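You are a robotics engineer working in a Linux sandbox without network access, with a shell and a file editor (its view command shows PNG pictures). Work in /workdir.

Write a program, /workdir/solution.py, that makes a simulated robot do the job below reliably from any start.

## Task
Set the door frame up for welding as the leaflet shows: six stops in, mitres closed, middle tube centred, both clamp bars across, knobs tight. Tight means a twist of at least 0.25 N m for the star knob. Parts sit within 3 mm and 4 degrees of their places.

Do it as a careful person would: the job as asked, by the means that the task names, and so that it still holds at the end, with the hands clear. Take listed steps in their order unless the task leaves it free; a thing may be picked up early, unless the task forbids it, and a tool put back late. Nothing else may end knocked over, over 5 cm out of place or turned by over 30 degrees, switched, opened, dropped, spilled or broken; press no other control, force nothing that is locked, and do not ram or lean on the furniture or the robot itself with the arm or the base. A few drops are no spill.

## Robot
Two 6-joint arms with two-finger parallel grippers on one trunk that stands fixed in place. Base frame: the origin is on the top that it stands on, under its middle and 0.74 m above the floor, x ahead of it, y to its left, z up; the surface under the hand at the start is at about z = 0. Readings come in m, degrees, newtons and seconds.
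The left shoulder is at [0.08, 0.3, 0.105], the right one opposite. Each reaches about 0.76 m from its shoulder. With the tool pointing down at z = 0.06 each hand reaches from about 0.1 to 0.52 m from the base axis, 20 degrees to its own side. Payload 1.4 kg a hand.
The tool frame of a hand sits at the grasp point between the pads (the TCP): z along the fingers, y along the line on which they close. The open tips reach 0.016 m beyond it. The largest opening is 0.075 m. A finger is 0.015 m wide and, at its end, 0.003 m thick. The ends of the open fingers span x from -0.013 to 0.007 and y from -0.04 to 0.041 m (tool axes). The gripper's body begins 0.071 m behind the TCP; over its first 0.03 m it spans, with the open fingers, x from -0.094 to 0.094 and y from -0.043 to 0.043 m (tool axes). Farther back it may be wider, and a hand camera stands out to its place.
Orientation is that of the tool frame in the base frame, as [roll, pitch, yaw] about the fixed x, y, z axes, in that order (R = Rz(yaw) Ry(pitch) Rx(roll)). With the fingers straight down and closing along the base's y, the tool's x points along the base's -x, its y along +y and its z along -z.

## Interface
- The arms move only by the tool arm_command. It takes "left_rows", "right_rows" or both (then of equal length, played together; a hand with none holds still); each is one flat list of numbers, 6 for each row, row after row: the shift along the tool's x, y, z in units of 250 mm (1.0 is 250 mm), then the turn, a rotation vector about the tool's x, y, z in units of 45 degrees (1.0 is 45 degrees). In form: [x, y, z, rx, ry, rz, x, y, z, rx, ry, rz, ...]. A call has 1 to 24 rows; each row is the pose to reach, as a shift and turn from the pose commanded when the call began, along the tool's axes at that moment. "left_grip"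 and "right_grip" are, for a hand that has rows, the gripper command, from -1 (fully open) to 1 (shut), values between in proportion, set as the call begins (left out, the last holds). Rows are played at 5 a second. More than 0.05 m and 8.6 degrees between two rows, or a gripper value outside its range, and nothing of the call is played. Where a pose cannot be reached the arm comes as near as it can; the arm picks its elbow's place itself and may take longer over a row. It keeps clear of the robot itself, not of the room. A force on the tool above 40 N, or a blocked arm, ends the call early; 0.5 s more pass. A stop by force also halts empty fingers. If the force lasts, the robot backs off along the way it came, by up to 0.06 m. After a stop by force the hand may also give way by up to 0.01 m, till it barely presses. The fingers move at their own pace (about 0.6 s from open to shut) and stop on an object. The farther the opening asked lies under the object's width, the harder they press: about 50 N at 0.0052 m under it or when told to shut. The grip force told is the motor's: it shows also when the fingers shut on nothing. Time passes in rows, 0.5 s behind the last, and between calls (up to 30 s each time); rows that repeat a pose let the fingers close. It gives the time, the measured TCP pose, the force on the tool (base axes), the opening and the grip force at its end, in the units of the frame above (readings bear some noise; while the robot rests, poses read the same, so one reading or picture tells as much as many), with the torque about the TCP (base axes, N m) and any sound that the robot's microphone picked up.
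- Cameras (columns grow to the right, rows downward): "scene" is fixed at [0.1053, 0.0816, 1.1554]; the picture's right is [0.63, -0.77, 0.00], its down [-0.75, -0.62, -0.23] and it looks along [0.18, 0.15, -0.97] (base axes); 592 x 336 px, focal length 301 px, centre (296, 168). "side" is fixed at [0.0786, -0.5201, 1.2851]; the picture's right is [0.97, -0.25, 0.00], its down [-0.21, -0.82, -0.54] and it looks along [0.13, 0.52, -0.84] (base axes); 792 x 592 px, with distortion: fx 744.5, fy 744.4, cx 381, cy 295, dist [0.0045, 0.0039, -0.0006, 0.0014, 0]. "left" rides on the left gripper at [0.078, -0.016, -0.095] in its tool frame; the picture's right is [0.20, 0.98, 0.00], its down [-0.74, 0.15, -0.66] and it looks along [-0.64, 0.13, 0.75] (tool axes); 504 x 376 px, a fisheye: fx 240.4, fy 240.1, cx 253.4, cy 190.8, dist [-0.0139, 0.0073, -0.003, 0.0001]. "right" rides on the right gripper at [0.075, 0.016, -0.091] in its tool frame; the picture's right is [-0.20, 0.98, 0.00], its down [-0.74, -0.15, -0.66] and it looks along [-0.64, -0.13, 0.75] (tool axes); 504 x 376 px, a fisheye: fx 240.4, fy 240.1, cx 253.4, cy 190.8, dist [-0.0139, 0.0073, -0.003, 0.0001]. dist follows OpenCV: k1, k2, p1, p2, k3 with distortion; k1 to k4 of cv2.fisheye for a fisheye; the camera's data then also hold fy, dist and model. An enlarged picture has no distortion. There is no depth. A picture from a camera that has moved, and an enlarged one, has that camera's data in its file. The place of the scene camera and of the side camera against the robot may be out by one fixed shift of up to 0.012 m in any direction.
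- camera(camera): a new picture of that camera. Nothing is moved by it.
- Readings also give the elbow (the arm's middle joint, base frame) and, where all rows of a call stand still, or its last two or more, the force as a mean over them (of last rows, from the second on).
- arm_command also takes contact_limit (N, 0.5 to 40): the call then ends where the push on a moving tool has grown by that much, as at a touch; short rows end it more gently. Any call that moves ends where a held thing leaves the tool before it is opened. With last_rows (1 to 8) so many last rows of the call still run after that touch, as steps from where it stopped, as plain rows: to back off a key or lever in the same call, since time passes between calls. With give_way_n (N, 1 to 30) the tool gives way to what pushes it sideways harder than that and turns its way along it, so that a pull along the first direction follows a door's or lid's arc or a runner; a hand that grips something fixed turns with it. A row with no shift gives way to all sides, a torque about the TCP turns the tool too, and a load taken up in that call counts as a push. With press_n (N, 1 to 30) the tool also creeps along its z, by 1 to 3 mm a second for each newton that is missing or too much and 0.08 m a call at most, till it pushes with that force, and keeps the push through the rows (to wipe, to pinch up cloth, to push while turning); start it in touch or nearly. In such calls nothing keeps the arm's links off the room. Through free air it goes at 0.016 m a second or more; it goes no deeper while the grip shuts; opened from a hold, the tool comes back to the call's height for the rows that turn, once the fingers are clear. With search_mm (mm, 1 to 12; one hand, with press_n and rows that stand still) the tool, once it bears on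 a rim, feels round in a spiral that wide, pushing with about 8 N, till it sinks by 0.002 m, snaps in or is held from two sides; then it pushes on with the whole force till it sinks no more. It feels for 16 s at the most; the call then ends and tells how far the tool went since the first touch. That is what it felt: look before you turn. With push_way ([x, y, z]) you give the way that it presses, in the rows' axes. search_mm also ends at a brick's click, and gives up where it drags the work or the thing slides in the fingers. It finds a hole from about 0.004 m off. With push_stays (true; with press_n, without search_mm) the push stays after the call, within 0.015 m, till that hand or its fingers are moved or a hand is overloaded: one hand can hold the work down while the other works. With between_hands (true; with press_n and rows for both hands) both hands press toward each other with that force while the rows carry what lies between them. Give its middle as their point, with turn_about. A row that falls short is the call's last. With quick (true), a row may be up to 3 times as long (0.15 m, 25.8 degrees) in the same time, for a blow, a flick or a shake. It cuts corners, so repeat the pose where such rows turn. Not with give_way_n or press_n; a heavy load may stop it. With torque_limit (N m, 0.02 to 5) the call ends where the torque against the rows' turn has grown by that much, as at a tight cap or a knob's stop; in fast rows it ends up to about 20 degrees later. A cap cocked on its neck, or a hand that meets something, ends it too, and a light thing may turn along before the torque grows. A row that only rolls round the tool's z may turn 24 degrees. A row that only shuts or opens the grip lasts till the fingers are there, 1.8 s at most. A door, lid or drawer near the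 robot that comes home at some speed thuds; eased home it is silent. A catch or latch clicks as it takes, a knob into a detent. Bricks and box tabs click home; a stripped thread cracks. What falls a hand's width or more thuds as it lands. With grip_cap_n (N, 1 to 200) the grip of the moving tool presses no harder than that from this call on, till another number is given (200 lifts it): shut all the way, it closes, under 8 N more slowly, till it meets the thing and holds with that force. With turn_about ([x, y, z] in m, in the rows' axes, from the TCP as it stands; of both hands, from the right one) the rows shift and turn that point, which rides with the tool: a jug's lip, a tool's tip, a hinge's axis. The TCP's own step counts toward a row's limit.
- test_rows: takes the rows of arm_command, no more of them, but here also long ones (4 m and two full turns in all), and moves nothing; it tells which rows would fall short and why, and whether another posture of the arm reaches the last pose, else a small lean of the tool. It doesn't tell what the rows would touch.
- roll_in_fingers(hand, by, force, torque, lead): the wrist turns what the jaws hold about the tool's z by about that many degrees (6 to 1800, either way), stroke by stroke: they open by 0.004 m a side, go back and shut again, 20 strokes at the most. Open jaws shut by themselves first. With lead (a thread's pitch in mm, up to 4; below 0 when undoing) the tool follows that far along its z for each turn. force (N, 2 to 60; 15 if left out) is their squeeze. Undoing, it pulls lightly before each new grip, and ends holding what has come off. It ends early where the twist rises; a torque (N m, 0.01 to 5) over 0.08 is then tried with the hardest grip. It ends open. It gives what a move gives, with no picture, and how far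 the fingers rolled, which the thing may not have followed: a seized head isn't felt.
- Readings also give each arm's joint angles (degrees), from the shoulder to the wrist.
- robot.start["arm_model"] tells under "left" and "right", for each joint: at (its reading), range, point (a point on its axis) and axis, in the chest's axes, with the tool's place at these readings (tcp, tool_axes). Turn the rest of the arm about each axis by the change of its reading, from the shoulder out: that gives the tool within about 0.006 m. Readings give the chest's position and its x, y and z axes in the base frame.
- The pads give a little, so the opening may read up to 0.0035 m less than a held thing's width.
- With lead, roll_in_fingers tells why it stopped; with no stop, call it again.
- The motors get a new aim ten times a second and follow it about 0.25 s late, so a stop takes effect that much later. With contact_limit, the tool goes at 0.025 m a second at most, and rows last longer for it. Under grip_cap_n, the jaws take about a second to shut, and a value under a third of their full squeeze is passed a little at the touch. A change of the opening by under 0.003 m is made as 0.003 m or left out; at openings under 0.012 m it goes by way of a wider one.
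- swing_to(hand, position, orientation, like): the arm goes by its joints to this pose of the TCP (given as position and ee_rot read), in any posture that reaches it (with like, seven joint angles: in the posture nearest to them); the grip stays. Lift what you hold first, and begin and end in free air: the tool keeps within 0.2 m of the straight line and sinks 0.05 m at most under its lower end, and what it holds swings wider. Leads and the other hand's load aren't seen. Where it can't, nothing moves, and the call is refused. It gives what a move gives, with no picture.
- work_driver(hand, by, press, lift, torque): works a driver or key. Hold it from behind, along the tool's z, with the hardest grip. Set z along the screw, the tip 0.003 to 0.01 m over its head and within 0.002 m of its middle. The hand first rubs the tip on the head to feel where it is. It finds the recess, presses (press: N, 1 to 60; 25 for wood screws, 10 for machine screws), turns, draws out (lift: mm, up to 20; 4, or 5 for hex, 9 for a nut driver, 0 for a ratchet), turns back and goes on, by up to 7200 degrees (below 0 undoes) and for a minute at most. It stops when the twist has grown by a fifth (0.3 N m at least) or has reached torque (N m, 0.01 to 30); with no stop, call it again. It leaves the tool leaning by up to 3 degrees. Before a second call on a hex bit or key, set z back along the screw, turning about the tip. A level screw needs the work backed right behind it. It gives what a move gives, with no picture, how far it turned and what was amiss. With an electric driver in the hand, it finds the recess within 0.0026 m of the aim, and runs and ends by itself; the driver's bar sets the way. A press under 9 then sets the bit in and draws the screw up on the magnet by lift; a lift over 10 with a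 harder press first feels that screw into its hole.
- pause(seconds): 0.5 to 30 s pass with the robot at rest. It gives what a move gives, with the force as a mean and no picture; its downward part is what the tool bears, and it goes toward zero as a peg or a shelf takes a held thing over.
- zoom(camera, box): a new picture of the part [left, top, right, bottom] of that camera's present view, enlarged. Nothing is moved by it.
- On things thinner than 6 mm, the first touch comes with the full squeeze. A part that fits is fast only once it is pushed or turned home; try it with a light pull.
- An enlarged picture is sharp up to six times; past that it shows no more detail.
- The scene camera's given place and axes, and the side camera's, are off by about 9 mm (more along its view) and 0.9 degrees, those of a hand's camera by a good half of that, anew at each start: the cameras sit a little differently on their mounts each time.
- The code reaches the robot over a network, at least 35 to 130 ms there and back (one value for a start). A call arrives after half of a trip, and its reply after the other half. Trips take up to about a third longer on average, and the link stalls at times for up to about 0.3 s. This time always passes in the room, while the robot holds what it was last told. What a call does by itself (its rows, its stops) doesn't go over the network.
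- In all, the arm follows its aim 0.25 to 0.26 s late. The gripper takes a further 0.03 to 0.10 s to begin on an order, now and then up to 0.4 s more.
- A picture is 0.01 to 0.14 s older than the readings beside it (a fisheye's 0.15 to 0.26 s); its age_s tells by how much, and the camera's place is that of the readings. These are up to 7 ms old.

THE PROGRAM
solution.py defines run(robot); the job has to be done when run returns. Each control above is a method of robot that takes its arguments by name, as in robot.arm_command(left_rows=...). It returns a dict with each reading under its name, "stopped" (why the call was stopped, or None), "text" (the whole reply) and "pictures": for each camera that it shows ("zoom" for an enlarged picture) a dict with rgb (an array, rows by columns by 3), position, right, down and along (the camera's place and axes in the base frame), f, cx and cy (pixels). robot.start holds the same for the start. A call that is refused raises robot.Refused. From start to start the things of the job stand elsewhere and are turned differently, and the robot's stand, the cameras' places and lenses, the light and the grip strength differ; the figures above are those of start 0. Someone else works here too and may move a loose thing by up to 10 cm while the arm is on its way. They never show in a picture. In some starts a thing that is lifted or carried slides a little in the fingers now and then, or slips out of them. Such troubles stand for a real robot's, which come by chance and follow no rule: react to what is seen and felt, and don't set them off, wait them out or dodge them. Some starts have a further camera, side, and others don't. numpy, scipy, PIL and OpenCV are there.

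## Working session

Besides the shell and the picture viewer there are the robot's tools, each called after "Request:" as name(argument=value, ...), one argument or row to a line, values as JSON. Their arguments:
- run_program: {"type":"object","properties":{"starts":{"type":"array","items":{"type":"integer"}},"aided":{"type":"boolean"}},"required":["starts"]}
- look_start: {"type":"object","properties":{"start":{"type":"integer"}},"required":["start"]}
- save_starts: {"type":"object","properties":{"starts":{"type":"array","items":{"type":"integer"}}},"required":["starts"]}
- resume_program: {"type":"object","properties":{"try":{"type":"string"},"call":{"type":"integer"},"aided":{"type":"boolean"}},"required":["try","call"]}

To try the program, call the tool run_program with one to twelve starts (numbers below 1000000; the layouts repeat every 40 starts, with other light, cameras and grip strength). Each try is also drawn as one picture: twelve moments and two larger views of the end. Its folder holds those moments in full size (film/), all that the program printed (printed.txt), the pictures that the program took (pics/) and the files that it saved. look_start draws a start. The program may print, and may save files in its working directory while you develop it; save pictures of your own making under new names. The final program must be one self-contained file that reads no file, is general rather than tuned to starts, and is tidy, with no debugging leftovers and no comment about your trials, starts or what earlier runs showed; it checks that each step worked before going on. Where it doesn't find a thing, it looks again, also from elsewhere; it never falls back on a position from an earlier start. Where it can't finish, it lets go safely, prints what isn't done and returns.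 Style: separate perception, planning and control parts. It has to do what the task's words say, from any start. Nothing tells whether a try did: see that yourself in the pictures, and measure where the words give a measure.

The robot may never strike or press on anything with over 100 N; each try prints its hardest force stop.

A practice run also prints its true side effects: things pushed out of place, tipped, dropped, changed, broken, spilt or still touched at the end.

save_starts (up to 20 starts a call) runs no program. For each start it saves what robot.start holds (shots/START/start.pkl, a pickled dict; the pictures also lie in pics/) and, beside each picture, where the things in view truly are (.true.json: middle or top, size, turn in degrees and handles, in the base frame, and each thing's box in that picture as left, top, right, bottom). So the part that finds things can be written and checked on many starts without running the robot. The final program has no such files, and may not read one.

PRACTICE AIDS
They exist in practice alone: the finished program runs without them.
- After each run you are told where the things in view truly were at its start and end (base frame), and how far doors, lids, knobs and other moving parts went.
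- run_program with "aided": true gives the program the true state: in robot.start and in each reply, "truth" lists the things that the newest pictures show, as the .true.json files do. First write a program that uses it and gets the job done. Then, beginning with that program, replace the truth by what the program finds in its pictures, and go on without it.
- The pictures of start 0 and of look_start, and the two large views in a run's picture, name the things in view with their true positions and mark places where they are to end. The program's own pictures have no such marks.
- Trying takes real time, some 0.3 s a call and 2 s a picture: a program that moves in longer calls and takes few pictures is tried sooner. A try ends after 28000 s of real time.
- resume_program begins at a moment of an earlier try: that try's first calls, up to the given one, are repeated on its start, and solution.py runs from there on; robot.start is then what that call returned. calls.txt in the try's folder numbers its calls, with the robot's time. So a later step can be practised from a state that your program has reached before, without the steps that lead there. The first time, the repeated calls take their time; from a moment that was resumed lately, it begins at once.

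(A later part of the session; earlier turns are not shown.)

```bash
cd /workdir && cat src/30_view.py src/31_fit.py src/32_plate.py
```

```text
# ======================================================================================
# Perception
# ======================================================================================

class View:
    """A picture with its camera. The pose's x is the picture's right, y its down, z its view."""

    def __init__(self, picture, camera=None):
        self.picture, self.rgb = picture, picture['rgb']
        axes = np.stack([picture['right'], picture['down'], picture['along']], 1)
        self.given = pose(picture['position'], Rotation.from_matrix(axes).as_matrix())
        self.camera = self.given if camera is None else camera
        self.focal = np.array([picture['f'], picture.get('fy', picture['f'])])
        self.centre = np.array([picture['cx'], picture['cy']]) - 0.5
        self.size = np.array(self.rgb.shape[1::-1])
        self.fisheye = picture['dist'] if picture.get('model') == 'fisheye' else None

    @property
    def eye(self):
        return self.camera[:3, 3]

    def tones(self):
        """Brightness and two colour differences, against the picture's usual brightness."""
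        rgb = cv2.GaussianBlur(self.rgb.astype(np.float32), (0, 0), 0.8) / (np.median(self.rgb) + 10)
        return (rgb @ np.array([[1, 3, 2], [1, -3, 2], [1, 0, -4]]) / 3).astype(np.float32)

    def _bend(self, angle):
        return np.polyval(np.r_[self.fisheye[::-1], 1], angle ** 2)

    def pixels(self, points):
        local = (points - self.eye) @ self.camera[:3, :3]
        if self.fisheye is None:
            flat = local[..., :2] / np.maximum(local[..., 2:], 1e-3)
        else:
            angle = np.arctan2(norm(local[..., :2]), local[..., 2])
            flat = unit(local[..., :2]) * (angle * self._bend(angle))[..., None]
        return self.centre + self.focal * flat

    def rays(self, pixels):
        flat = (np.asarray(pixels, float) - self.centre) / self.focal
        if self.fisheye is None:
            return unit(at_height(flat, 1)) @ self.camera[:3, :3].T
        angle = norm(flat)
        for _ in range(3):
            angle = norm(flat) / self._bend(angle)
        local = np.concatenate([unit(flat) * np.sin(angle)[..., None], np.cos(angle)[..., None]], -1)
        return local @ self.camera[:3, :3].T

    def on_level(self, pixels, z):
        """Where the pixels' rays meet the level z."""
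        rays = self.rays(pixels)
        return self.eye + rays * ((z - self.eye[2]) / np.minimum(rays[..., 2:], -1e-3))

    def shows(self, pixels, border=2):
        return ((pixels >= border) & (pixels <= self.size - 1 - border)).all(-1)

    def pixel_size(self, points):
        return norm(points - self.eye) / self.focal[0]


def sample(image, pixels):
    """Image values at pixels (rows x columns x 2)."""
    pixels = pixels.astype(np.float32)
    return cv2.remap(image, pixels[..., 0], pixels[..., 1], cv2.INTER_LINEAR, borderMode=cv2.BORDER_REPLICATE)


def robust_solve(misses, spread, scale, rounds):
    """Gauss-Newton fit of unknowns with given spreads that plays down misses over scale.

    The function misses sets the unknowns as it goes. Returns its last result.
    """
    spread = np.asarray(spread, float)
    x, left = np.zeros(len(spread)), misses(0 * spread)
    for index in range(rounds):
        if index < 4:
            J = np.stack([misses(x + step) - left for step in np.diag(spread * 1e-3)], 1) * 1e3
        weight = 1 / (1 + (left / (scale * (20 if index == 0 else 1))) ** 2)
        x = x - spread * np.linalg.solve(J.T @ (J * weight[:, None]) + np.eye(len(x)), J.T @ (weight * left) + x / spread)
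        left = misses(x)
    return left


def stitch(whole, tiles, scale):
    """One large picture from enlarged tiles of a camera's picture, evened out in brightness."""
    size = np.array(whole['rgb'].shape[1::-1]) * scale
    big = dict(whole, f=whole['f'] * scale, cx=whole['cx'] * scale, cy=whole['cy'] * scale)
    coarse = cv2.resize(whole['rgb'], tuple(size))
    big['rgb'] = coarse.copy()
    for tile in tiles:
        ratio = big['f'] / tile['f']
        move = np.array([[ratio, 0, big['cx'] - 0.5 - ratio * (tile['cx'] - 0.5)],
                         [0, ratio, big['cy'] - 0.5 - ratio * (tile['cy'] - 0.5)]])
        placed = cv2.warpAffine(tile['rgb'], move, tuple(size), borderMode=cv2.BORDER_REPLICATE)
        covered = cv2.warpAffine(np.ones(tile['rgb'].shape[:2], np.uint8), move, tuple(size), flags=cv2.INTER_NEAREST) > 0
        gain = coarse[covered].mean(0) / placed[covered].mean(0)
        big['rgb'][covered] = np.minimum(placed[covered] * gain, 255)
    return big


# ---- fitting shapes to edges

def visible_marks(body, view, others):
    """Places and directions of the body's edge marks that a view should show."""
    marks = body.shape.edges_seen_from(apply(inverse(body.pose), view.eye[None])[0])
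    points, ways = apply(body.pose, marks[:, 0]), marks[:, 1] @ body.pose[:3, :3].T
    keep = view.shows(view.pixels(points), 4)
    for other in [body, *others]:
        if keep.any() and other.may_hide(view.eye, body):
            keep[keep] = ~other.hides(view.eye, points[keep])
    return points[keep], ways[keep]


def unhidden(body, views, others):
    """The share of a body's edges in the views that other bodies leave free."""
    free, whole = (sum(len(visible_marks(body, view, some)[0]) for view in views) for some in (others, ()))
    return free / max(whole, 1)


def edges_across(view, points, ways, reach):
    """Looks for edges on lines across marks. Returns the lines' directions, and offsets and strengths along them."""
    pixels = view.pixels(points)
    along = unit(view.pixels(points + 0.1 * MM * ways) - pixels)
    across = along[:, ::-1] * [1, -1]
    offsets = np.arange(-reach - 1.0, reach + 2)
    lines = pixels[:, None] + offsets[:, None] * across[:, None]
    left, middle, right = (sample(view.tones, lines + side * along[:, None]) for side in (-1.5, 0, 1.5))
    slope = norm(np.gradient(left + middle + right, axis=1)) / 3
    before, here, after = slope[:, :-2], slope[:, 1:-1], slope[:, 2:]
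    clean = np.maximum(here - norm(right - left)[:, 1:-1] / 3, 0)
    strength = clean ** 2 / (clean ** 2 + 0.025 ** 2) * (here > before) * (here >= after) * view.shows(lines[:, 1:-1])
    exact = offsets[1:-1] + np.clip(0.5 * (before - after) / np.minimum(before + after - 2 * here, -1e-9), -0.5, 0.5)
    return across, exact, strength


def fit_body(body, views, spread, others=(), axes=np.eye(3), searches=1):
    """Moves a body until its edges lie on those in the views.

    spread holds how far it may be out (m and degrees) along and about the given axes. Without
    searches it only snaps to edges near by. Returns the pose and the share of marks that found an edge.
    """
    spread = np.r_[spread[:3], np.radians(spread[3:])]
    frame = pose(body.position, axes)
    start = inverse(frame) @ body.pose

    def placed(x):
        return frame @ small_move(x * spread) @ start

    def measure(x, wide=False):
        """Edges on lines across the marks, and how the marks shift along these lines with the unknowns."""
        moved = Body(body.shape, placed(x))
        seen = [(view, *visible_marks(moved, view, others)) for view in views]
        seen = [entry for entry in seen if len(entry[1])]
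        if sum(len(points) for _, points, _ in seen) < 12:
            raise Trouble('too little shows')
        nudged = np.array([placed(x + step) for step in 0.01 * np.eye(6)]) @ inverse(moved.pose)
        shifts = np.concatenate([view.pixels(apply(nudged, points)) - view.pixels(points) for view, points, _ in seen], 1) / 0.01
        swing = np.median(np.sqrt((shifts ** 2).sum((0, 2)) / 2))
        reach = int(np.clip(3.5 * swing, 8, 120)) if wide else 8
        across, offsets, strength = map(np.concatenate, zip(*(edges_across(*entry, reach) for entry in seen)))
        J = (shifts * across).sum(-1).T
        return J, worth_of_marks(J), offsets, strength, swing

    def refined(x):
        for blurs in ((3, 2, 1.5), (1.5, 1.2, 1, 1)):
            x, share = snap(x, blurs, *measure(x)[:4])
        return x, share

    try:
        guesses = [np.zeros(6)]
        if searches:
            guesses = best_guesses(searches, *measure(guesses[0], wide=True))
        x, share = max(map(refined, guesses), key=lambda fit: fit[1] - 0.004 * fit[0] @ fit[0])
    except Trouble:
        return body.pose, 0.0
    return placed(x), share


def worth_of_marks(J):
    """Weights that let the few marks at a long thing's ends count against the many along its sides."""
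    worth = np.ones(len(J))
    for _ in range(2):
        leverage = (J @ np.linalg.inv(J.T @ (J * worth[:, None]) + 30 * np.eye(6)) * J).sum(1)
        worth = np.clip(leverage / (leverage.mean() + 1e-12), 0.25, 4)
    return worth / worth.mean()


def best_guesses(searches, J, worth, offsets, strength, swing):
    """Random searches, narrowing in, for unlike moves that lay many marks on edges."""
    rng, reach = np.random.default_rng(0), offsets.shape[1] // 2
    few = np.searchsorted(np.cumsum(worth), (np.arange(250) + 0.5) * worth.sum() / 250)
    J, strength, found = J[few], strength[few], []
    scatters = (1.3, 0.45, 0.15, 0.05)
    nearness = []
    for scatter in scatters:
        blur = max(0.22 * scatter * swing, 1.2)
        steps = np.arange(-int(2 * blur), int(2 * blur) + 1)
        nearness.append(grey_dilation(strength, structure=-(steps[None] / (2 * blur)) ** 2))
    for _ in range(searches):
        guesses = np.zeros((1, 6))
        for count, scatter, near in zip((4000, 1500, 1000, 600), scatters, nearness):
            guesses = np.r_[guesses, guesses[rng.integers(len(guesses), size=count)] + scatter * rng.normal(size=(count, 6))]
            places = np.clip((guesses @ J.T).round().astype(int) + reach, 0, 2 * reach)
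            score = near[np.arange(len(J)), places].mean(1) - 0.004 * (guesses ** 2).sum(1)
            for earlier in found:
                score -= 0.3 * (abs((guesses - earlier) @ J.T).mean(1) < 2)
            guesses = guesses[np.argsort(-score)[:count // 60]]
        found.append(guesses[0])
    return found


def snap(x, blurs, J, worth, offsets, strength):
    """Pulls each mark to the edges near it, by least squares. Returns the unknowns and the share of marks on an edge."""
    step = np.zeros(6)
    for blur in np.repeat(blurs, 3):
        pull = strength * np.exp(-0.5 * ((offsets - (J @ step)[:, None]) / blur) ** 2)
        total = pull.sum(1)
        weight = worth * total / (total + 0.3) / (blur ** 2 * 4)
        aim = (pull * offsets).sum(1) / (total + 1e-9)
        step = np.linalg.solve(J.T @ (J * weight[:, None]) + np.eye(6), J.T @ (weight * aim) - x)
    return x + step, (worth * (strength * (abs(offsets - (J @ step)[:, None]) < 1.5)).max(1)).mean()


# ---- the plate and the rack

def dark_spots(view, z):
    """Pixels at the middles of dark round spots that have the size of a plate hole on the level z."""
    light = cv2.GaussianBlur(view.rgb.max(2).astype(np.float32), (0, 0), 0.8)
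    span = int(0.03 * view.focal[0] / max(view.eye[2] - z, 0.1)) | 1
    around = cv2.morphologyEx(light, cv2.MORPH_CLOSE, np.ones((span, span), np.uint8))
    outlines, _ = cv2.findContours((light < 0.55 * around).astype(np.uint8), cv2.RETR_LIST, cv2.CHAIN_APPROX_NONE)
    spots = []
    for outline in (o[:, 0] for o in outlines if len(o) >= 10):
        points = view.on_level(outline, z)
        middle = (points.min(0) + points.max(0)) / 2
        radius = norm(points - middle)
        if 4.5 * MM < radius.mean() < 11 * MM and radius.std() < 0.17 * radius.mean() and view.shows(outline).all():
            spots.append(view.pixels(middle))
    return np.array(spots).reshape(-1, 2)


def find_holes(points, holes):
    """The pose at which most of a pattern of holes falls on the points, or None. Its x points away from the robot."""
    gaps, best, found = points[:, None] - points, 0.6 * len(holes), None
    for i, j in np.argwhere(abs(norm(gaps) - norm(holes[1] - holes[0])) < 2.5 * MM)[:60]:
        for quarter in (0, 90):
            yaw = (heading(gaps[i, j]) + quarter + 90) % 180 - 90
            for place in pose(points[i]) @ turn(Z, yaw) @ pose(-holes):
                score = np.maximum(1 - (nearest(apply(place, holes), points)[1] / (9 * MM)) ** 4, 0).sum()
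                if score > best:
                    best, found = score, place
    return found


def find_drilled(view, shape, holes, level, others=()):
    """The plate or the rack, found by its holes and fitted by its edges; None if it does not show."""
    points = view.on_level(dark_spots(view, level), level)
    place = find_holes(points[clearance(points - MM * Z, others) > 0] if len(points) else points, holes)
    if place is None:
        return None
    place, share = fit_body(Body(shape, place), [view], [3 * MM, 3 * MM, 0, 0, 0, 1.5], others)
    return Body(shape, place) if share > 0.35 else None


def align_on_plate(views, world, shift, swing, others=(), searches=0):
    """Corrects the views' common camera by the plate's edges. Returns the correction and the share of edges found."""
    place, share = fit_body(world.plate, views, [shift] * 3 + [swing] * 3,
                            [*world.bodies(world.plate), *others], searches=searches)
    fix = world.plate.pose @ inverse(place)
    for view in views:
        view.camera = fix @ view.camera
    return fix, share


def match_holes(view, plate, error):
    """Turns and shifts a hand camera until the holes that it sees, out by up to an error, fit the plate.

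    Returns how many holes fit.
    """
    spots, start, holes = dark_spots(view, PLATE_TOP), view.camera, apply(plate, HOLES)
    points = view.on_level(spots, PLATE_TOP)
    near = nearest(points, holes)[1] < 0.75 * error
    spots, points = spots[near], points[near]
    best, found, count = 7, start, 0
    for seed in np.argsort(norm(points - view.eye))[:3]:
        for hole in holes[norm(holes - points[seed]) < error]:
            camera = view.camera = pose(hole - points[seed]) @ start
            for reach, tolerance in ((0.08, 0.016), (0.13, 0.012), (0.5, 0.008), (0.5, 0.004)):
                seen = view.on_level(spots, PLATE_TOP)
                index, distance = nearest(seen, holes)
                good = (distance < tolerance) & (norm(seen - hole) < reach)

                def misses(x):
                    view.camera = camera @ small_move(x)
                    return (view.pixels(holes[index[good]]) - spots[good]).ravel()

                robust_solve(misses, [0.01] * 3 + [0.06] * 3, 3, rounds=3)
                camera = view.camera
            score = good.sum() - 20 * norm(camera[:3, 3] - start[:3, 3])
            if score > best:
                best, found, count = score, camera, good.sum()
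    view.camera = found
    return count


def calibrate(model, sightings, rest):
    """Fits an arm's joint zeros, its foot and its camera's mount to where its camera was seen to be.

    A sighting holds joint angles and the camera's pose. The TCP is taken to be nearly
    as read at the joint angles rest. Returns the usual miss, in spreads.
    """
    q, cameras = map(np.array, zip(*sightings))
    mount = model.mount

    def misses(x):
        model.zero, model.foot, model.mount = x[:6], pose(x[6:9]), mount @ small_move(x[9:])
        errors = as_step(inverse(model.tool(q) @ model.mount) @ cameras) / np.repeat([0.8 * MM, np.radians(0.2)], 3)
        return np.r_[errors.ravel(), (model.tool(rest) - tool_pose(model.hand, rest))[:3, 3] / 0.015]

    spread = [1, 0.7, 0.8, 2.5, 2, 2] + [0.015] * 3 + [3.5 * MM] * 3 + [np.radians(0.4)] * 3
    return np.median(abs(robust_solve(misses, spread, 2.5, rounds=12)))
```

```bash
cd /workdir && cat src/34_survey.py
```

```text
# ---- finding things on the table

def ramp(values, start, end):
    return np.clip((values - start) / (end - start), 0, 1).astype(np.float32)


class TableMap:
    """A view laid flat on a level just over the table, with its colours told apart against the wood's."""
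    CELL, LEVEL = 2 * MM, 0.02
    LOW, HIGH = np.array([-0.1, -1.05]), np.array([0.95, 1.05])

    def __init__(self, view, table, slant=65):
        self.view = view
        xs, ys = (np.arange(low, high, self.CELL) for low, high in zip(self.LOW, self.HIGH))
        self.points = at_height(lattice(xs, ys), self.LEVEL).reshape(len(xs), len(ys), 3)
        pixels = view.pixels(self.points)
        self.seen = view.shows(pixels) & (angle_between(view.eye - self.points, Z) < slant)
        tone = np.log(sample(cv2.GaussianBlur(view.rgb.astype(np.float32), (0, 0), 0.8), pixels) + 8)
        tone = tone @ np.array([[1, 0, 1 / 3], [-1, 1, 1 / 3], [0, -1, 1 / 3]], np.float32)
        self.on_table = self.inside(table) & self.seen
        usual = np.median(tone[self.on_table], 0) if self.on_table.any() else 0
        self.red, self.yellow, self.light = np.moveaxis(tone - usual, -1, 0)
        self.wood = self.seen & (abs(self.red) < 0.07) & (abs(self.yellow) < 0.1)

    def inside(self, outline):
        cells = np.clip((outline[:, :2] - self.LOW) / self.CELL, -1e4, 1e4)[:, ::-1].round().astype(np.int32)
        return cv2.fillConvexPoly(np.zeros(self.seen.shape, np.uint8), cv2.convexHull(cells), 1) > 0

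    def covered_by(self, bodies):
        """The cells that show the bodies."""
        eye, covered = self.view.eye, np.zeros_like(self.seen)
        for body in bodies:
            for solid in body.shape.solids:
                rays = apply(body.pose, solid.corners) - eye
                covered |= self.inside(eye + rays * (self.LEVEL - eye[2]) / np.minimum(rays[:, 2:], -0.02))
        return covered

    def against(self, values, body):
        """Which cells show a body, and how far the cell values lie over what is usual on it."""
        cells = self.covered_by([body] if body else []) & self.seen
        return cells, values - (np.median(values[cells]) if cells.any() else 0)

    def colour(self, name, world):
        """How much each cell has of a colour. Steel and dark things on the plate show only by their brightness."""
        if name == 'brass':
            return ramp(self.yellow, 0.08, 0.22)
        if name == 'red':
            return ramp(self.red, 0.15, 0.3)
        (on_plate, lighter), (on_rack, yellower) = self.against(self.light, world.plate), self.against(self.yellow, world.rack)
        grey = np.where(on_rack, ramp(yellower, -0.05, -0.11), ramp(self.yellow, -0.08, -0.17)) * ramp(self.red, 0.05, -0.03)
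        if name == 'steel':
            return grey * np.where(on_plate, ramp(lighter, 0.05, 0.25), ramp(self.light, -0.45, -0.15))
        return grey * np.where(on_plate, ramp(lighter, -0.08, -0.25), ramp(self.light, 0.05, -0.15))

    def colour_of(self, part, world, others):
        """How much of its kind's colour shows at a part's place, where no higher part covers it."""
        higher = [other for other in world.parts if other.position[2] > part.position[2] + 5 * MM]
        cells = self.covered_by([part]) & ~self.covered_by([*others, *higher]) & self.seen
        return np.percentile(self.colour(part.kind.colour, world)[cells], 60) if cells.any() else 0

    def match(self, values, patches, yaws):
        """Correlates cell values with weighted oblongs at several yaws. Returns the best score and yaw of each cell."""
        half = int(max(abs(outline).max() for outline, _ in patches) * 1.1 / self.CELL) + 12
        scores = np.full(values.shape, -1, np.float32)
        best = np.zeros_like(scores)
        for yaw in yaws:
            kernel = np.zeros((2 * half + 1, 2 * half + 1), np.float32)
            for outline, weight in patches:
                corners = (apply(turn(Z, yaw), at_height(outline, 0))[:, 1::-1] / self.CELL + half) * 16
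                patch = cv2.fillConvexPoly(0 * kernel, corners.round().astype(np.int32), 1, shift=4)
                kernel += weight * patch / patch.sum()
            score = cv2.filter2D(values, -1, kernel, borderType=cv2.BORDER_CONSTANT)
            best, scores = np.where(score > scores, yaw, best), np.maximum(score, scores)
        return scores, best


def find_table(flat, plate):
    """The outline of the wood round the plate."""
    wood = cv2.morphologyEx(flat.wood.astype(np.uint8), cv2.MORPH_OPEN, np.ones((9, 9), np.uint8))
    _, labels = cv2.connectedComponents(wood)
    near = (norm(flat.points - plate.position) < 0.35) & (wood > 0)
    cells = np.isin(labels, np.flatnonzero(np.bincount(labels[near]) > 1000))
    points = flat.view.on_level(flat.view.pixels(flat.points[cells]), 0)
    return cv2.convexHull(points[:, :2].astype(np.float32))[:, 0].astype(float)


def find_leaflet(flat, world):
    """The leaflet, by the lower edge of its board on the wood; None if it does not show."""
    paper = np.where(flat.covered_by(world.bodies()) | ~flat.seen, 0.3, ~flat.wood).astype(np.float32)
    patches = [(oblong(5, 45, -200, 200), 1), (oblong(-30, -15, -200, 200), -0.4),
               (oblong(-15, 10, 220, 240), -0.3), (oblong(-15, 10, -240, -220), -0.3)]
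    scores, yaws = flat.match(paper, [(outline * MM, weight) for outline, weight in patches], np.arange(-40, 41, 2.5))
    cell = np.unravel_index((scores * flat.on_table * (flat.points[..., 0] > 0.3)).argmax(), scores.shape)
    leaflet = Body(LEAFLET, pose(at_height(flat.points[cell][:2], 0)) @ turn(Z, yaws[cell]))
    leaflet.pose, _ = fit_body(leaflet, [flat.view], [8 * MM, 8 * MM, 0, 0, 0, 1.5], world.bodies())
    return leaflet if scores[cell] > 0.55 else None


def fit_any_way(part, views, spread, others, axes=np.eye(3), searches=1):
    """Like fit_body, but a part that rolls, and fits badly as it is thought to lie, is also tried on its other faces."""
    best = fit_body(part, views, spread, others, axes, searches)
    needed = best[1] + 0.08
    for roll in (90, 180, 270) if part.kind.rolls and needed < 0.9 else ():
        at = part.pose @ turn(X, roll)
        at = at @ turn(Y, 180 * (at[2, 2] < -0.5))
        at = raised(at, part.bottom - Body(part.shape, at).bottom)
        fit = fit_body(Part(part.kind, at), views, spread, others, axes, searches)
        if fit[1] > needed:
            best, needed = fit, fit[1]
    return best


def identify(kind, views, point, yaw, world, others):
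    """Tries each way that a part may lie at a point seen in the views. Returns the best part and its share of edges."""
    eye, best, found = views[0].eye, 0, (None, 0)
    for index, (rest, turns) in enumerate(kind.rests):
        for extra in turns:
            part = Part(kind, rest)
            for _ in range(3):
                height = part.position[2]
                spot = eye + (point - eye) * (height + 6 * MM - eye[2]) / (point[2] - eye[2])
                part.pose = world.laid_down(kind.shape, pose(spot) @ turn(Z, yaw + extra) @ rest)
                if abs(part.position[2] - height) < 3 * MM:
                    break
            swing = 10 if len(turns) > 2 else 2.5 * (kind is not STOP)
            part.pose, share = fit_body(part, views, [4 * MM, 4 * MM, 0.5 * MM, 0, 0, swing], others)
            score = (share - 0.25) * unhidden(part, views, others) - 0.05 * bool(index)
            if score > best:
                best, found = score, (part, share)
    return found


def find_parts(flat, world, kind, count, others, enlarge, least=0.4):
    """Up to count parts of a kind that are not yet in the world and show a least share of their edges, the surest first.

    The function enlarge gives sharper views of some points.
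    """
    alike = [body for body in world.bodies(world.plate) if body is not world.rack
             and (kind.colour != 'red' or body not in world.parts or body.kind is kind)]
    free = flat.on_table & ~flat.covered_by([*others, *alike])
    values = flat.colour(kind.colour, world) * free
    x, y = kind.patch / 2 - MM
    gap, rim = (12 * MM if x > y else 5 * MM), 5 * MM
    patches = [(oblong(-x, x, -y, y), 1), (oblong(x + gap, x + gap + rim, -y, y), -0.35),
               (oblong(-x - gap - rim, -x - gap, -y, y), -0.35),
               (oblong(-x, x, y + rim, y + 2 * rim), -0.25), (oblong(-x, x, -y - 2 * rim, -y - rim), -0.25)]
    scores, yaws = flat.match(values, patches, np.arange(0, 180, 4) if x > y else (0, 45))
    found = []
    for _ in range(count + 3):
        cell = np.unravel_index(scores.argmax(), scores.shape)
        if scores[cell] < 0.25:
            break
        around = oblong(-x - 2 * y, x + 2 * y, -2 * y, 2 * y) if x > y else ring(2 * y)
        around = apply(pose(flat.points[cell]) @ turn(Z, yaws[cell]), at_height(around, 0))
        part, share = identify(kind, enlarge(around), flat.points[cell], yaws[cell], world, [*others, *world.bodies()])
        if share > least and clearance(part.position, world.parts) > 4 * MM:
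            found.append((share + scores[cell], part))
        scores[flat.inside(around)] = 0
    return [part for _, part in sorted(found, key=lambda entry: -entry[0])[:count]]


def find_furniture(view):
    """The world without its loose parts; corrects the view's camera by the plate. None if the plate does not show."""
    plate = find_drilled(view, PLATE, HOLES, PLATE_TOP)
    if plate is None:
        return None
    world = World(plate.pose)
    align_on_plate([view], world, 0.01, 0.6, searches=1)
    world.rack = find_drilled(view, RACK, RACK_HOLES, RACK_TOP, [world.plate])
    world.table = find_table(TableMap(view, world.table), world.plate)
    world.leaflet = find_leaflet(TableMap(view, world.table), world)
    world.wall = Body(WALL, pose(world.table[:, 0].max() * X))
    return world


def check_seats(views, flat, world, others):
    """Measures how the parts sit in their seats, forgets those that are gone and notes those that have come.

    A part that has only fallen about into a seat counts as loose; a knob, which may have caught its thread, does not.
    """
    align_on_plate(views, world, 1 * MM, 0.05, others)
    for kind, seats in STEPS:
        known = {part.seat: part for part in world.of_kind(kind)}
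        spread = {STOP: [MM, MM, 0, 0, 0, 0], KNOB: [MM, MM, 3 * MM, 0, 0, 15]}.get(kind, [2 * MM, 2 * MM, 0, 0, 0, 1.5])
        for name in seats:
            if name not in known and len(world.of_kind(kind)) == len(seats):
                continue
            seat = world.seat_pose(kind, name)
            part = known.get(name) or Part(kind, seat)
            around = [*others, *world.bodies(part)]
            place, share = (fit_body if name in known else fit_any_way)(part, views, spread, around, seat[:3, :3])
            colour = flat.colour_of(Part(kind, place), world, others)
            if name not in known and share > 0.5 and colour > 0.5:
                was_set = world.settings[kind, name] and place[:3, 1] @ seat[:3, 1] > 0.5
                part.seat = name if was_set or kind is KNOB else None
                world.parts.append(part)
            elif name in known and share + colour < 0.75 and unhidden(part, views, around) > 0.3:
                world.parts.remove(part)
            if share > 0.4:
                part.pose = place if kind is not STOP else seat


def update_parts(view, world, others, enlarge):
    """Forgets the parts that are no longer where they were, and looks for all that are missing."""
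    for part in world.loose():
        around = [*others, *world.bodies(part)]
        if unhidden(part, [view], around) > 0.5:
            part.pose, share = fit_body(part, [view], [1.5 * MM, 1.5 * MM, 0, 0, 0, 1.5], around)
            if share < 0.42:
                world.parts.remove(part)
    flat = TableMap(view, world.table)
    if world.settings or world.failures:
        frame = apply(world.plate.pose, at_height(oblong(-0.088, 0.088, -0.138, 0.138), 0.015))
        check_seats(enlarge(frame), flat, world, others)
    for kind, seats in STEPS:
        missing = len(seats) - len(world.of_kind(kind))
        if missing > 0:
            world.parts += [part for part in find_parts(flat, world, kind, missing, others, enlarge)
                            if sum(norm(part.position - place) < 0.01 for place in world.empty_places) < 2]
```

```bash
cd /workdir && cat src/40_plan.py
```

```text
# ======================================================================================
# Planning
# ======================================================================================

HOVER = 0.045           # a hand looks from this far over its work, and comes and goes straight up and down
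LINK_RADIUS = 0.045
ROBOT_BERTH = 0.04      # an arm may refuse to come nearer than this to the robot's own body
WIGGLE = np.array([0.3, 0, 0, 0.3, 0.3, 0])     # degrees that the joints swing to and fro as they settle
BRINK_ROOM = 4 * MM     # a part to be set on an edge is planned this far over the table, which the lower finger may brush
RELAY_COST = 4          # of putting a part down on the way, against a cost of 1 for an awkward grasp


class NoWay(Trouble):
    """An arm cannot get to a posture."""


class Surroundings:
    """What one arm has to keep clear of while the other is parked."""

    def __init__(self, world, models, hand, without=None):
        self.model, self.robot = models[hand], [POLE, *trunks(models, hand)]
        self.bodies = [*world.bodies(without), *trunks(models, hand)]

    def room_for(self, points, limit=0.02):
        return np.minimum(clearance(points, self.bodies, limit), points[..., 2])

    def room_for_links(self, q):
        return clearance(self.model.links(q), self.bodies, 0.02 + LINK_RADIUS).min(-1) - LINK_RADIUS

    def room_from_robot(self, q, points):
        """How far the links and points that ride with the tool stay from the robot's own body."""
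        links = clearance(self.model.links(q), self.robot, ROBOT_BERTH + LINK_RADIUS).min(-1) - LINK_RADIUS
        return np.minimum(clearance(apply(self.model.tool(q), points), self.robot, ROBOT_BERTH).min(-1), links)

    def permits_work(self, q, points):
        """Whether the robot lets the arm come down to the first of some postures and go through them all."""
        if self.room_from_robot(q, points).min() > 0.99 * ROBOT_BERTH:
            return True
        tucked = np.r_[min(q[0, 0], 30), TUCKED[1:]]
        high = self.model.solve(raised(self.model.tool(q[0]), HOVER))
        return self.model.permits([tucked, high if joint_room(high) > 0 else q[0], *q, q[-1] + WIGGLE, q[-1] - WIGGLE])


def hand_margin(points):
    """The room that points of the hand need: little at the fingertips, more farther up."""
    return np.interp(points[:, 2], [-0.07, 0.005], [4 * MM, 1.2 * MM])


def straight(model, start, end, step):
    """Joint angles that take the tool from one pose to another in steps of a given length."""
    move = as_step(inverse(start) @ end)
    count = int(max(norm(move[:3]), 0.1 * norm(move[3:])) / step) + 1
    path = model.solve(np.array([start @ small_move(move * (i + 1) / count) for i in range(count)]))
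    if not np.isfinite(path).all():
        raise Trouble('a place is out of reach')
    return path


# ---- ways through the air

def path_room(around, path, points):
    """The room that the arm and points riding with its tool have along a path: from all things, and from the robot."""
    samples = [path[:1]]
    for start, end in zip(path, path[1:]):
        count = int(abs((end - start) * [1, 1, 1, 0.6, 0.6, 0.4]).max() / 2) + 1
        samples.append(np.linspace(start, end, count + 1)[1:])
    q = np.concatenate(samples)
    room = np.minimum(around.room_for(apply(around.model.tool(q), points)).min(1), around.room_for_links(q))
    return room, around.room_from_robot(q, points)


def ways_between(model, start, goal):
    """Paths between two postures: first low ones, then with the arm raised and drawn in, then roundabout ones."""
    def way_out(q, lift, tuck):
        lifted = model.solve(raised(model.tool(q), lift))
        lifted = lifted if joint_room(lifted) > 0 else q
        return [q, lifted, lifted + tuck * (TUCKED - lifted) * [0, 1, 1, 1, 1, 0]]

    for lift, tuck in ((0, 0), (0.025, 0), (0.05, 0), (0, 0.3), (0.05, 0.3), (0, 0.6), (0.05, 0.6), (0, 1), (0.08, 1)):
        yield np.array(way_out(start, lift, tuck) + way_out(goal, lift, tuck)[::-1])
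    rng = np.random.default_rng(0)
    for _ in range(150):
        first, last = way_out(start, 0.03, 0)[:2], way_out(goal, 0.03, 0)[1::-1]
        via = first[1] + rng.uniform(size=6) * (last[0] - first[1]) + rng.normal(size=6) * [15, 12, 15, 12, 15, 20]
        if joint_room(via) > 2:
            yield np.array([*first, via, *last])


def plan_path(around, start, goal, points):
    """The first way between two postures that keeps well clear, or else the roomiest."""
    best, found = 2 * MM, None
    for path in ways_between(around.model, start, goal):
        room, berth = path_room(around, path, points)
        room = np.minimum(room, berth / 2)
        clear = room.min() >= min(0.018, room[0] - MM, room[-1] - MM) and (room[4:-4] > 0.01).all()
        if (clear or room[2:].min() > best) and (berth.min() > 0.99 * ROBOT_BERTH or around.model.permits(path[1:])):
            best, found = room[2:].min(), path[1:]
            if clear:
                break
    if found is None:
        raise NoWay('no free way for the arm')
    return found


def calibration_postures(around, plate, room, seed, count=10):
    """Postures with some room, as unlike each other as can be, from which the hand's camera sees the plate."""
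    model = around.model
    q = np.random.default_rng(seed).uniform([-40, 0, 40, 35, 62, -100], [70, 55, 110, 84, 118, 100], (6000, 6))
    tools = model.tool(q)
    cameras = tools @ model.mount @ turn(X, 15)
    aims = plate.position - cameras[:, :3, 3]
    good = ((abs(tools[:, 2, 3] - 0.16) < 0.04) & (abs(tools[:, 0, 3] - 0.33) < 0.13)
            & (angle_between(tools[:, :3, 2], -Z) < 35) & (angle_between(aims, cameras[:, :3, 2]) < 24))
    good[good] = around.room_for(apply(tools[good], hand_shape(model.hand, 75).corners), room).min(1) >= room
    q = q[good & (norm(aims) <= max(0.27, np.sort(norm(aims[good]))[:26].max()))]
    chosen = [0]
    for _ in range(count - 1):
        chosen.append(norm((q[:, None] - q[chosen]) / [1, 1, 1, 1, 0.7, 2]).min(1).argmax())
    return sorted(q[chosen], key=lambda posture: posture[5])


# ---- grasps, and ways of a part to its seat

def failure_cost(failures, hand, tools):
    """What tool poses cost for being like those that came to nothing."""
    def likeness(failed):
        steps = as_step((inverse(failed) @ tools).reshape(-1, 4, 4)).reshape(*tools.shape[:-2], 6)
        return np.maximum(1 - norm(steps / np.repeat([0.04, 0.7], 3)), 0)

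    return 2 * sum(likeness(failed) for name, failed in failures if name == hand)


class Hold:
    """How one hand holds a part that lies at a pose: the tool in the part's frame, and how far to open."""

    def __init__(self, site, key, gap):
        side, twin, grasp = self.key = key
        self.site, self.hand, self.at = site, list(HANDS)[side], site.poses[twin]
        self.grasp, self.width = site.kind.grasps[grasp], site.kind.widths[grasp]
        self.opening = self.width + gap

    @property
    def tool(self):
        return self.at @ self.grasp


class Site:
    """A pose of a part with the cost of each hand, twin and grasp there.

    Costs are first rough, and are made exact only for the holds that a plan wants.
    """
    GAPS = ((16 * MM, 0), (11 * MM, 0.3), (7 * MM, 0.9))     # the jaws' spare opening and its cost

    def __init__(self, world, models, kind, at, part=None, seat=None):
        self.models, self.kind, self.part, self.seat, self.failures = models, kind, part, seat, world.failures
        self.poses, self.holds = at @ kind.twins, {}
        self.around = {hand: Surroundings(world, models, hand, part) for hand in HANDS}
        self.costs = np.array([self._rough_costs(hand) for hand in HANDS]) + norm(at[:3, 3] - world.plate.position) / 2

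    def _tools(self, spin):
        return self.poses[:, None] @ turn(Z, -spin) @ self.kind.grasps

    def _rough_costs(self, hand):
        stroke, tools = self.kind.stroke if self.seat else 0, self._tools(0)
        lean = angle_between(tools[..., :3, 2], -Z)
        corners = hand_shape(hand, round(self.kind.widths.min() / MM) + 7).corners
        good = lean < (21 if stroke else 62)
        good[good] = (tools[good][:, 2, :3] @ corners.T + tools[good][:, 2, 3:] > hand_margin(corners)).all(1)
        room = np.full(lean.shape, 90.0)
        for height, spin in [(0, 0), (HOVER, 0)] + [(0, spin) for spin in range(stroke, 0, -32)]:
            q = self.models[hand].solve(raised(self._tools(spin)[good], height))
            room[good] = np.minimum(room[good], joint_room(q, 6 if height else 14))
            good &= room > 2.5
        if good.any() and (self.part or self.seat):
            good[good] = (self.around[hand].room_for(apply(tools[good], corners), 5 * MM) > hand_margin(corners)).all(1)
        costs = (lean / (25 if self.seat else 35)) ** 2 + np.maximum(1 - room / 12, 0) ** 2
        return np.where(good, costs + failure_cost(self.failures, hand, tools), np.inf)

    def best_hold(self, side, grasp, tolerance=0):
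        """The cheapest hold with a hand and grasp, or None if looking closer has raised its cost by over a tolerance."""
        key = side, self.costs[side, :, grasp].argmin(), grasp
        if key not in self.holds:
            self.holds[key], extra = self._look_closer(key)
            self.costs[key] += extra
            if extra > tolerance:
                return None
        return self.holds[key]

    def least_cost(self):
        """The cost of its best hold, if one of the few that seem best will do."""
        for _ in range(8):
            side, _, grasp = np.unravel_index(self.costs.argmin(), self.costs.shape)
            if self.costs.min() == np.inf or self.best_hold(side, grasp):
                return self.costs.min()
        return min((self.costs[key] for key in self.holds), default=np.inf)

    def _look_closer(self, key):
        for gap, cost in self.GAPS:
            hold = Hold(self, key, gap)
            tools, around = raised(hold.tool, np.array([HOVER, 0.025, 0.012, 0])), self.around[hold.hand]
            q, skin = around.model.solve(tools), hand_shape(hold.hand, round(hold.opening / MM)).skin
            if around.room_for_links(q).min() < 0:
                break
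            spare = (around.room_for(apply(tools, skin), 8 * MM) - hand_margin(skin)).min()
            if spare > 0 and Body(self.kind.shape, hold.at).distance(apply(hold.tool, skin), 3 * MM).min() > 2 * MM:
                if not around.permits_work(q, skin[::3]):
                    break
                closeness = max(0.99 - around.room_from_robot(q, skin[::3]).min() / ROBOT_BERTH, 0)
                return hold, cost + max(0.6 - spare / (4 * MM), 0) + 3 * closeness
        return None, np.inf


def free_poses(world, models, kind, part, rests):
    """Poses on bare table where a part may be put down: the roomiest in each patch of the table."""
    spots = at_height(lattice(np.arange(0.12, 0.52, 0.02), np.arange(-0.7, 0.71, 0.02)), 0)
    spots = spots[[world.room_on_table(spot) > kind.shape.reach + 0.05 for spot in spots]]
    spots = spots[norm(spots - POLE.position) > 0.17]
    bodies = [*world.bodies(part), *(model.trunk() for model in models.values())]
    line = np.linspace(-X, X, 9) * (kind.patch[0] - kind.patch[1]) / 2 + 4 * MM * Z
    patches = np.unique((spots[:, :2] / [0.13, 0.17]).round(), axis=0, return_inverse=True)[1].ravel()
    found = []
    for rest in rests:
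        upright = rest[2, 2] > 0.9
        for yaw in np.arange(0, 360 / len(kind.twins) if upright else 360, 30):
            places = pose(spots) @ turn(Z, yaw)
            room = clearance(apply(places, line), bodies, 0.07).min(1) - kind.patch[1] / 2
            for patch in np.unique(patches[room > 0.025]):
                found.append(places[np.argmax(room * (patches == patch))] @ rest)
    return found


def cheapest_move(kind, starts, goals, relays):
    """The first move of the cheapest way from a start to a goal, with up to three stops on the table.

    Returns the holds for picking up and for putting down, or None.
    """
    ends, sites = [*goals, *relays], [*goals, *relays, *starts]
    costs = np.array([site.costs.min(1) for site in sites]) + kind.costs / 2
    for attempt in range(1500):
        onward = np.r_[np.zeros(len(goals)), np.full(len(relays), np.inf)]
        for _ in range(4):
            putting = costs[:len(ends)] + onward[:, None, None]
            total = (costs + putting.min(0)).reshape(len(sites), -1)
            onward[len(goals):] = total[len(goals):len(ends)].min(1) + RELAY_COST
        here = len(ends) + total[len(ends):].min(1).argmin()
        if total[here].min() == np.inf:
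            return None
        holds = []
        while here >= len(goals) and len(holds) < 8:
            side, grasp = divmod(total[here].argmin(), len(kind.grasps))
            there = putting[:, side, grasp].argmin()
            for index in (here, there):
                holds.append(sites[index].best_hold(side, grasp, attempt / 150))
                costs[index] = sites[index].costs.min(1) + kind.costs / 2
            here = there
        if all(holds):
            return holds[:2], total[len(ends):].min()
    return None


def plan_move(world, models, parts, seats):
    """The next move that brings one of some parts of a kind to, or nearer to, one of the seats."""
    kind = parts[0].kind
    starts = [Site(world, models, kind, part.pose, part=part) for part in parts]
    own = parts[0] if len(parts) == 1 else None
    goals = [Site(world, models, kind, world.plate.pose @ at, own, name) for name, at in seats.items()]
    found = cheapest_move(kind, starts, goals, [])
    if found is None or found[1] > RELAY_COST + 1:
        rests = [rest for rest, _ in kind.rests[:1 + (found is None)]]
        relays = [Site(world, models, kind, at) for at in free_poses(world, models, kind, own, rests)]
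        found = cheapest_move(kind, starts, goals, relays) or found
    return found and found[0]


def plan_clearing(world, models, part, hold=None, rests=None):
    """A move that takes a part to bare table; with a hold, in that hold."""
    kind, start = part.kind, hold.site if hold else Site(world, models, part.kind, part.pose, part=part)
    if hold:
        start.costs[:], start.costs[hold.key] = np.inf, 0
    rests = rests or [rest for rest, _ in kind.rests]
    goals = [Site(world, models, kind, at) for at in free_poses(world, models, kind, None, rests)]
    found = goals and cheapest_move(kind, [start], goals, [])
    return found and found[0]


def plan_rolling(world, models, part):
    """A move that sets a rolled part on an edge, from which it tips onto a right face, or else to a handier place."""
    rolled = 90 * np.sign(part.pose[2, 1])
    brinks = [raised(resting(part.shape, turn(X, rolled + tilt)), BRINK_ROOM) for tilt in (-58, 58)]
    return plan_clearing(world, models, part, rests=brinks) or plan_clearing(world, models, part)


def plan_retreat(world, models, hold):
    """Where a part goes that cannot go where it was meant to: back, or to bare table if it was perched."""
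    move = Part(hold.site.kind, hold.at).perched and plan_clearing(world, models, hold.site.part, hold)
    return move[1] if move else hold


def between_neighbours(world, part, seat):
    """A tube's seat, shifted along the tube to where it has most room from the other tubes."""
    shifts = np.linspace(-MM, MM, 21) * (part.kind.colour == 'steel')
    tubes = [other for other in world.parts if other.seat and other.kind.colour == 'steel' and other is not part]
    seats = seat @ pose(np.outer(shifts, X))
    room = clearance(apply(seats @ pose(part.kind.stages[-2]), part.shape.skin), tubes, 4 * MM).min(1)
    return seats[np.argmax(room - 0.1 * abs(shifts))]


# ---- raking parts that no hand can grasp where they lie

Rake = collections.namedtuple('Rake', 'hand part start end')


def rake_tools(part, face):
    """Poses of shut fingers behind a part, their tips just over the ground; the best for pushing come first."""
    lean, aside, roll = lattice((10, 20, 28, 35, 42, 49, 55), (0, -30, 30, -60, 60, -90, 90), range(-180, 180, 30)).T
    order = np.argsort(lean / 40 + abs(aside) / 45 + 2 * abs(abs(roll) - 90) / 90)
    tilts = (turn(Z, aside) @ turn(Y, lean) @ turn(Z, roll - aside) @ TOOL_DOWN)[order]
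    frame = pose(at_height(part.position[:2], part.bottom)) @ turn(Z, face)
    rear, _, height = (apply(inverse(frame), part.corners) * [-1, 1, 1]).max(0)
    x, y, z = np.moveaxis(apply(tilts, finger_shape(0).skin), -1, 0)
    up = 3 * MM - z.min(1)
    front, tip = (np.where(z + up[:, None] < top, x, -1).max(1) for top in (height + 3 * MM, 6 * MM))
    touching = (z + up[:, None] < height + 3 * MM) & (x > front[:, None] - 3 * MM)
    shifts = np.c_[-rear - 7 * MM - front, -(y * touching).sum(1) / touching.sum(1), up]
    return (frame @ pose(shifts) @ tilts)[front - tip < 1.5 * height]


def rake_outcomes(world, models, part):
    """The free ways to push a part, each with the cost of grasping it afterwards or its distance from the arms."""
    kind, others = part.kind, world.bodies(part)
    feet = np.array([arm_foot(hand) for hand in HANDS])
    if kind.long:
        ways = lattice(heading(part.pose[:3, 0]) + np.arange(0, 360, 90), (-25, 0, 25))
    else:
        ways = lattice(range(0, 360, 15), [0])
    for (face, aside), length in itertools.product(ways, (0.03, 0.06, 0.09)):
        way = turn(Z, face + aside)[:3, 0]
        sweep = pose(np.linspace(0 * way, length * way, 9) + 2 * MM * Z) @ part.pose
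        room = clearance(apply(sweep, part.shape.skin), [*others, *trunks(models)]).min(1)
        if room.min() >= min(1.5 * MM, room[0]) and world.room_on_table(sweep[-1, :3, 3]) > kind.shape.reach:
            cost = Site(world, models, kind, pose(length * way) @ part.pose, part=part).least_cost()
            cost = min(cost, 8 + 20 * abs(norm(feet - sweep[-1, :3, 3]) - 0.3).min())
            endwise = abs(part.pose[:3, 0] @ way) > 0.8 and kind.long
            yield cost + abs(aside) / 50 + 2 * endwise + 1 - room[-1] / 0.02, part, face, (length + 0.01) * way


def plan_rake(world, models, parts):
    """The rake with the best outcome for one of some parts."""
    outcomes = [outcome for part in parts for outcome in rake_outcomes(world, models, part)]
    for _, part, face, shift in sorted(outcomes, key=lambda outcome: outcome[0]):
        starts = rake_tools(part, face)
        tools = pose(np.r_[[HOVER * Z], np.linspace(0 * shift, shift, 5), [shift + HOVER * Z]]) @ starts[:, None]
        candidates = []
        for hand in HANDS:
            around, shape = Surroundings(world, models, hand, part), hand_shape(hand, 0)
            q = around.model.solve(tools)
            good = (joint_room(q, 8).min(1) > 3) & (failure_cost(world.failures, hand, starts) < 3)
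            for points in (shape.corners, shape.skin[::3]):
                if good.any():
                    good[good] = (around.room_for(apply(tools[good], points), 5 * MM) > hand_margin(points)).all((1, 2))
            candidates += [(index, hand, around, q[index]) for index in np.flatnonzero(good)]
        for index, hand, around, q in sorted(candidates, key=lambda candidate: candidate[:2])[:40]:
            if around.room_for_links(q).min() > 0 and around.permits_work(q, hand_shape(hand, 0).skin[::3]):
                return Rake(hand, part, starts[index], tools[index, -2])
    return None


# ---- the next thing to do

def wants_work(world, part):
    """Whether a seated part needs a hand again; once it is built over, only if it is nearly out of bounds."""
    if part.kind is KNOB:
        return part.seat not in world.tight
    settings, later = world.settings[part.kind, part.seat], KINDS[KINDS.index(part.kind) + 1]
    leeway = part.kind.leeway + 0.4 * MM * max(settings - 2, 0) if world.open_seats(later) else np.inf
    return not world.tight and settings < 10 and world.misfit(part) > min(leeway, 2.4 * MM)


def choices(world, models):
    """What could be done next, the most urgent first: moves, rakes, or a kind of which a part has to be found."""
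    due = next((kind for kind in KINDS if world.open_seats(kind)), None)
    for part in filter(world.is_over_plate, world.loose()):
        if part.kind is due:
            yield plan_move(world, models, [part], world.open_seats(due))
        yield plan_clearing(world, models, part)
    for kind, seats in STEPS:
        if len(world.of_kind(kind)) < len(seats) and (kind not in world.sought or (kind is due and not world.loose(due))):
            yield kind
    for kind, seats in STEPS:
        for part in world.of_kind(kind):
            if part.seat and wants_work(world, part):
                yield plan_move(world, models, [part], {part.seat: seats[part.seat]})
        if kind is due:
            yield plan_move(world, models, world.loose(due), world.open_seats(due))
            yield from (plan_rolling(world, models, part) for part in world.loose(due) if part.rolled)
            yield plan_rake(world, models, world.loose(due))
            for part in world.loose():
                if part.kind is not due and clearance(part.corners, world.loose(due), 0.08).min() < 0.08:
                    yield plan_clearing(world, models, part)
            return


def plan_next(world, models):
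    """The most urgent thing that can be done, or None."""
    return next(filter(None, choices(world, models)), None)
```

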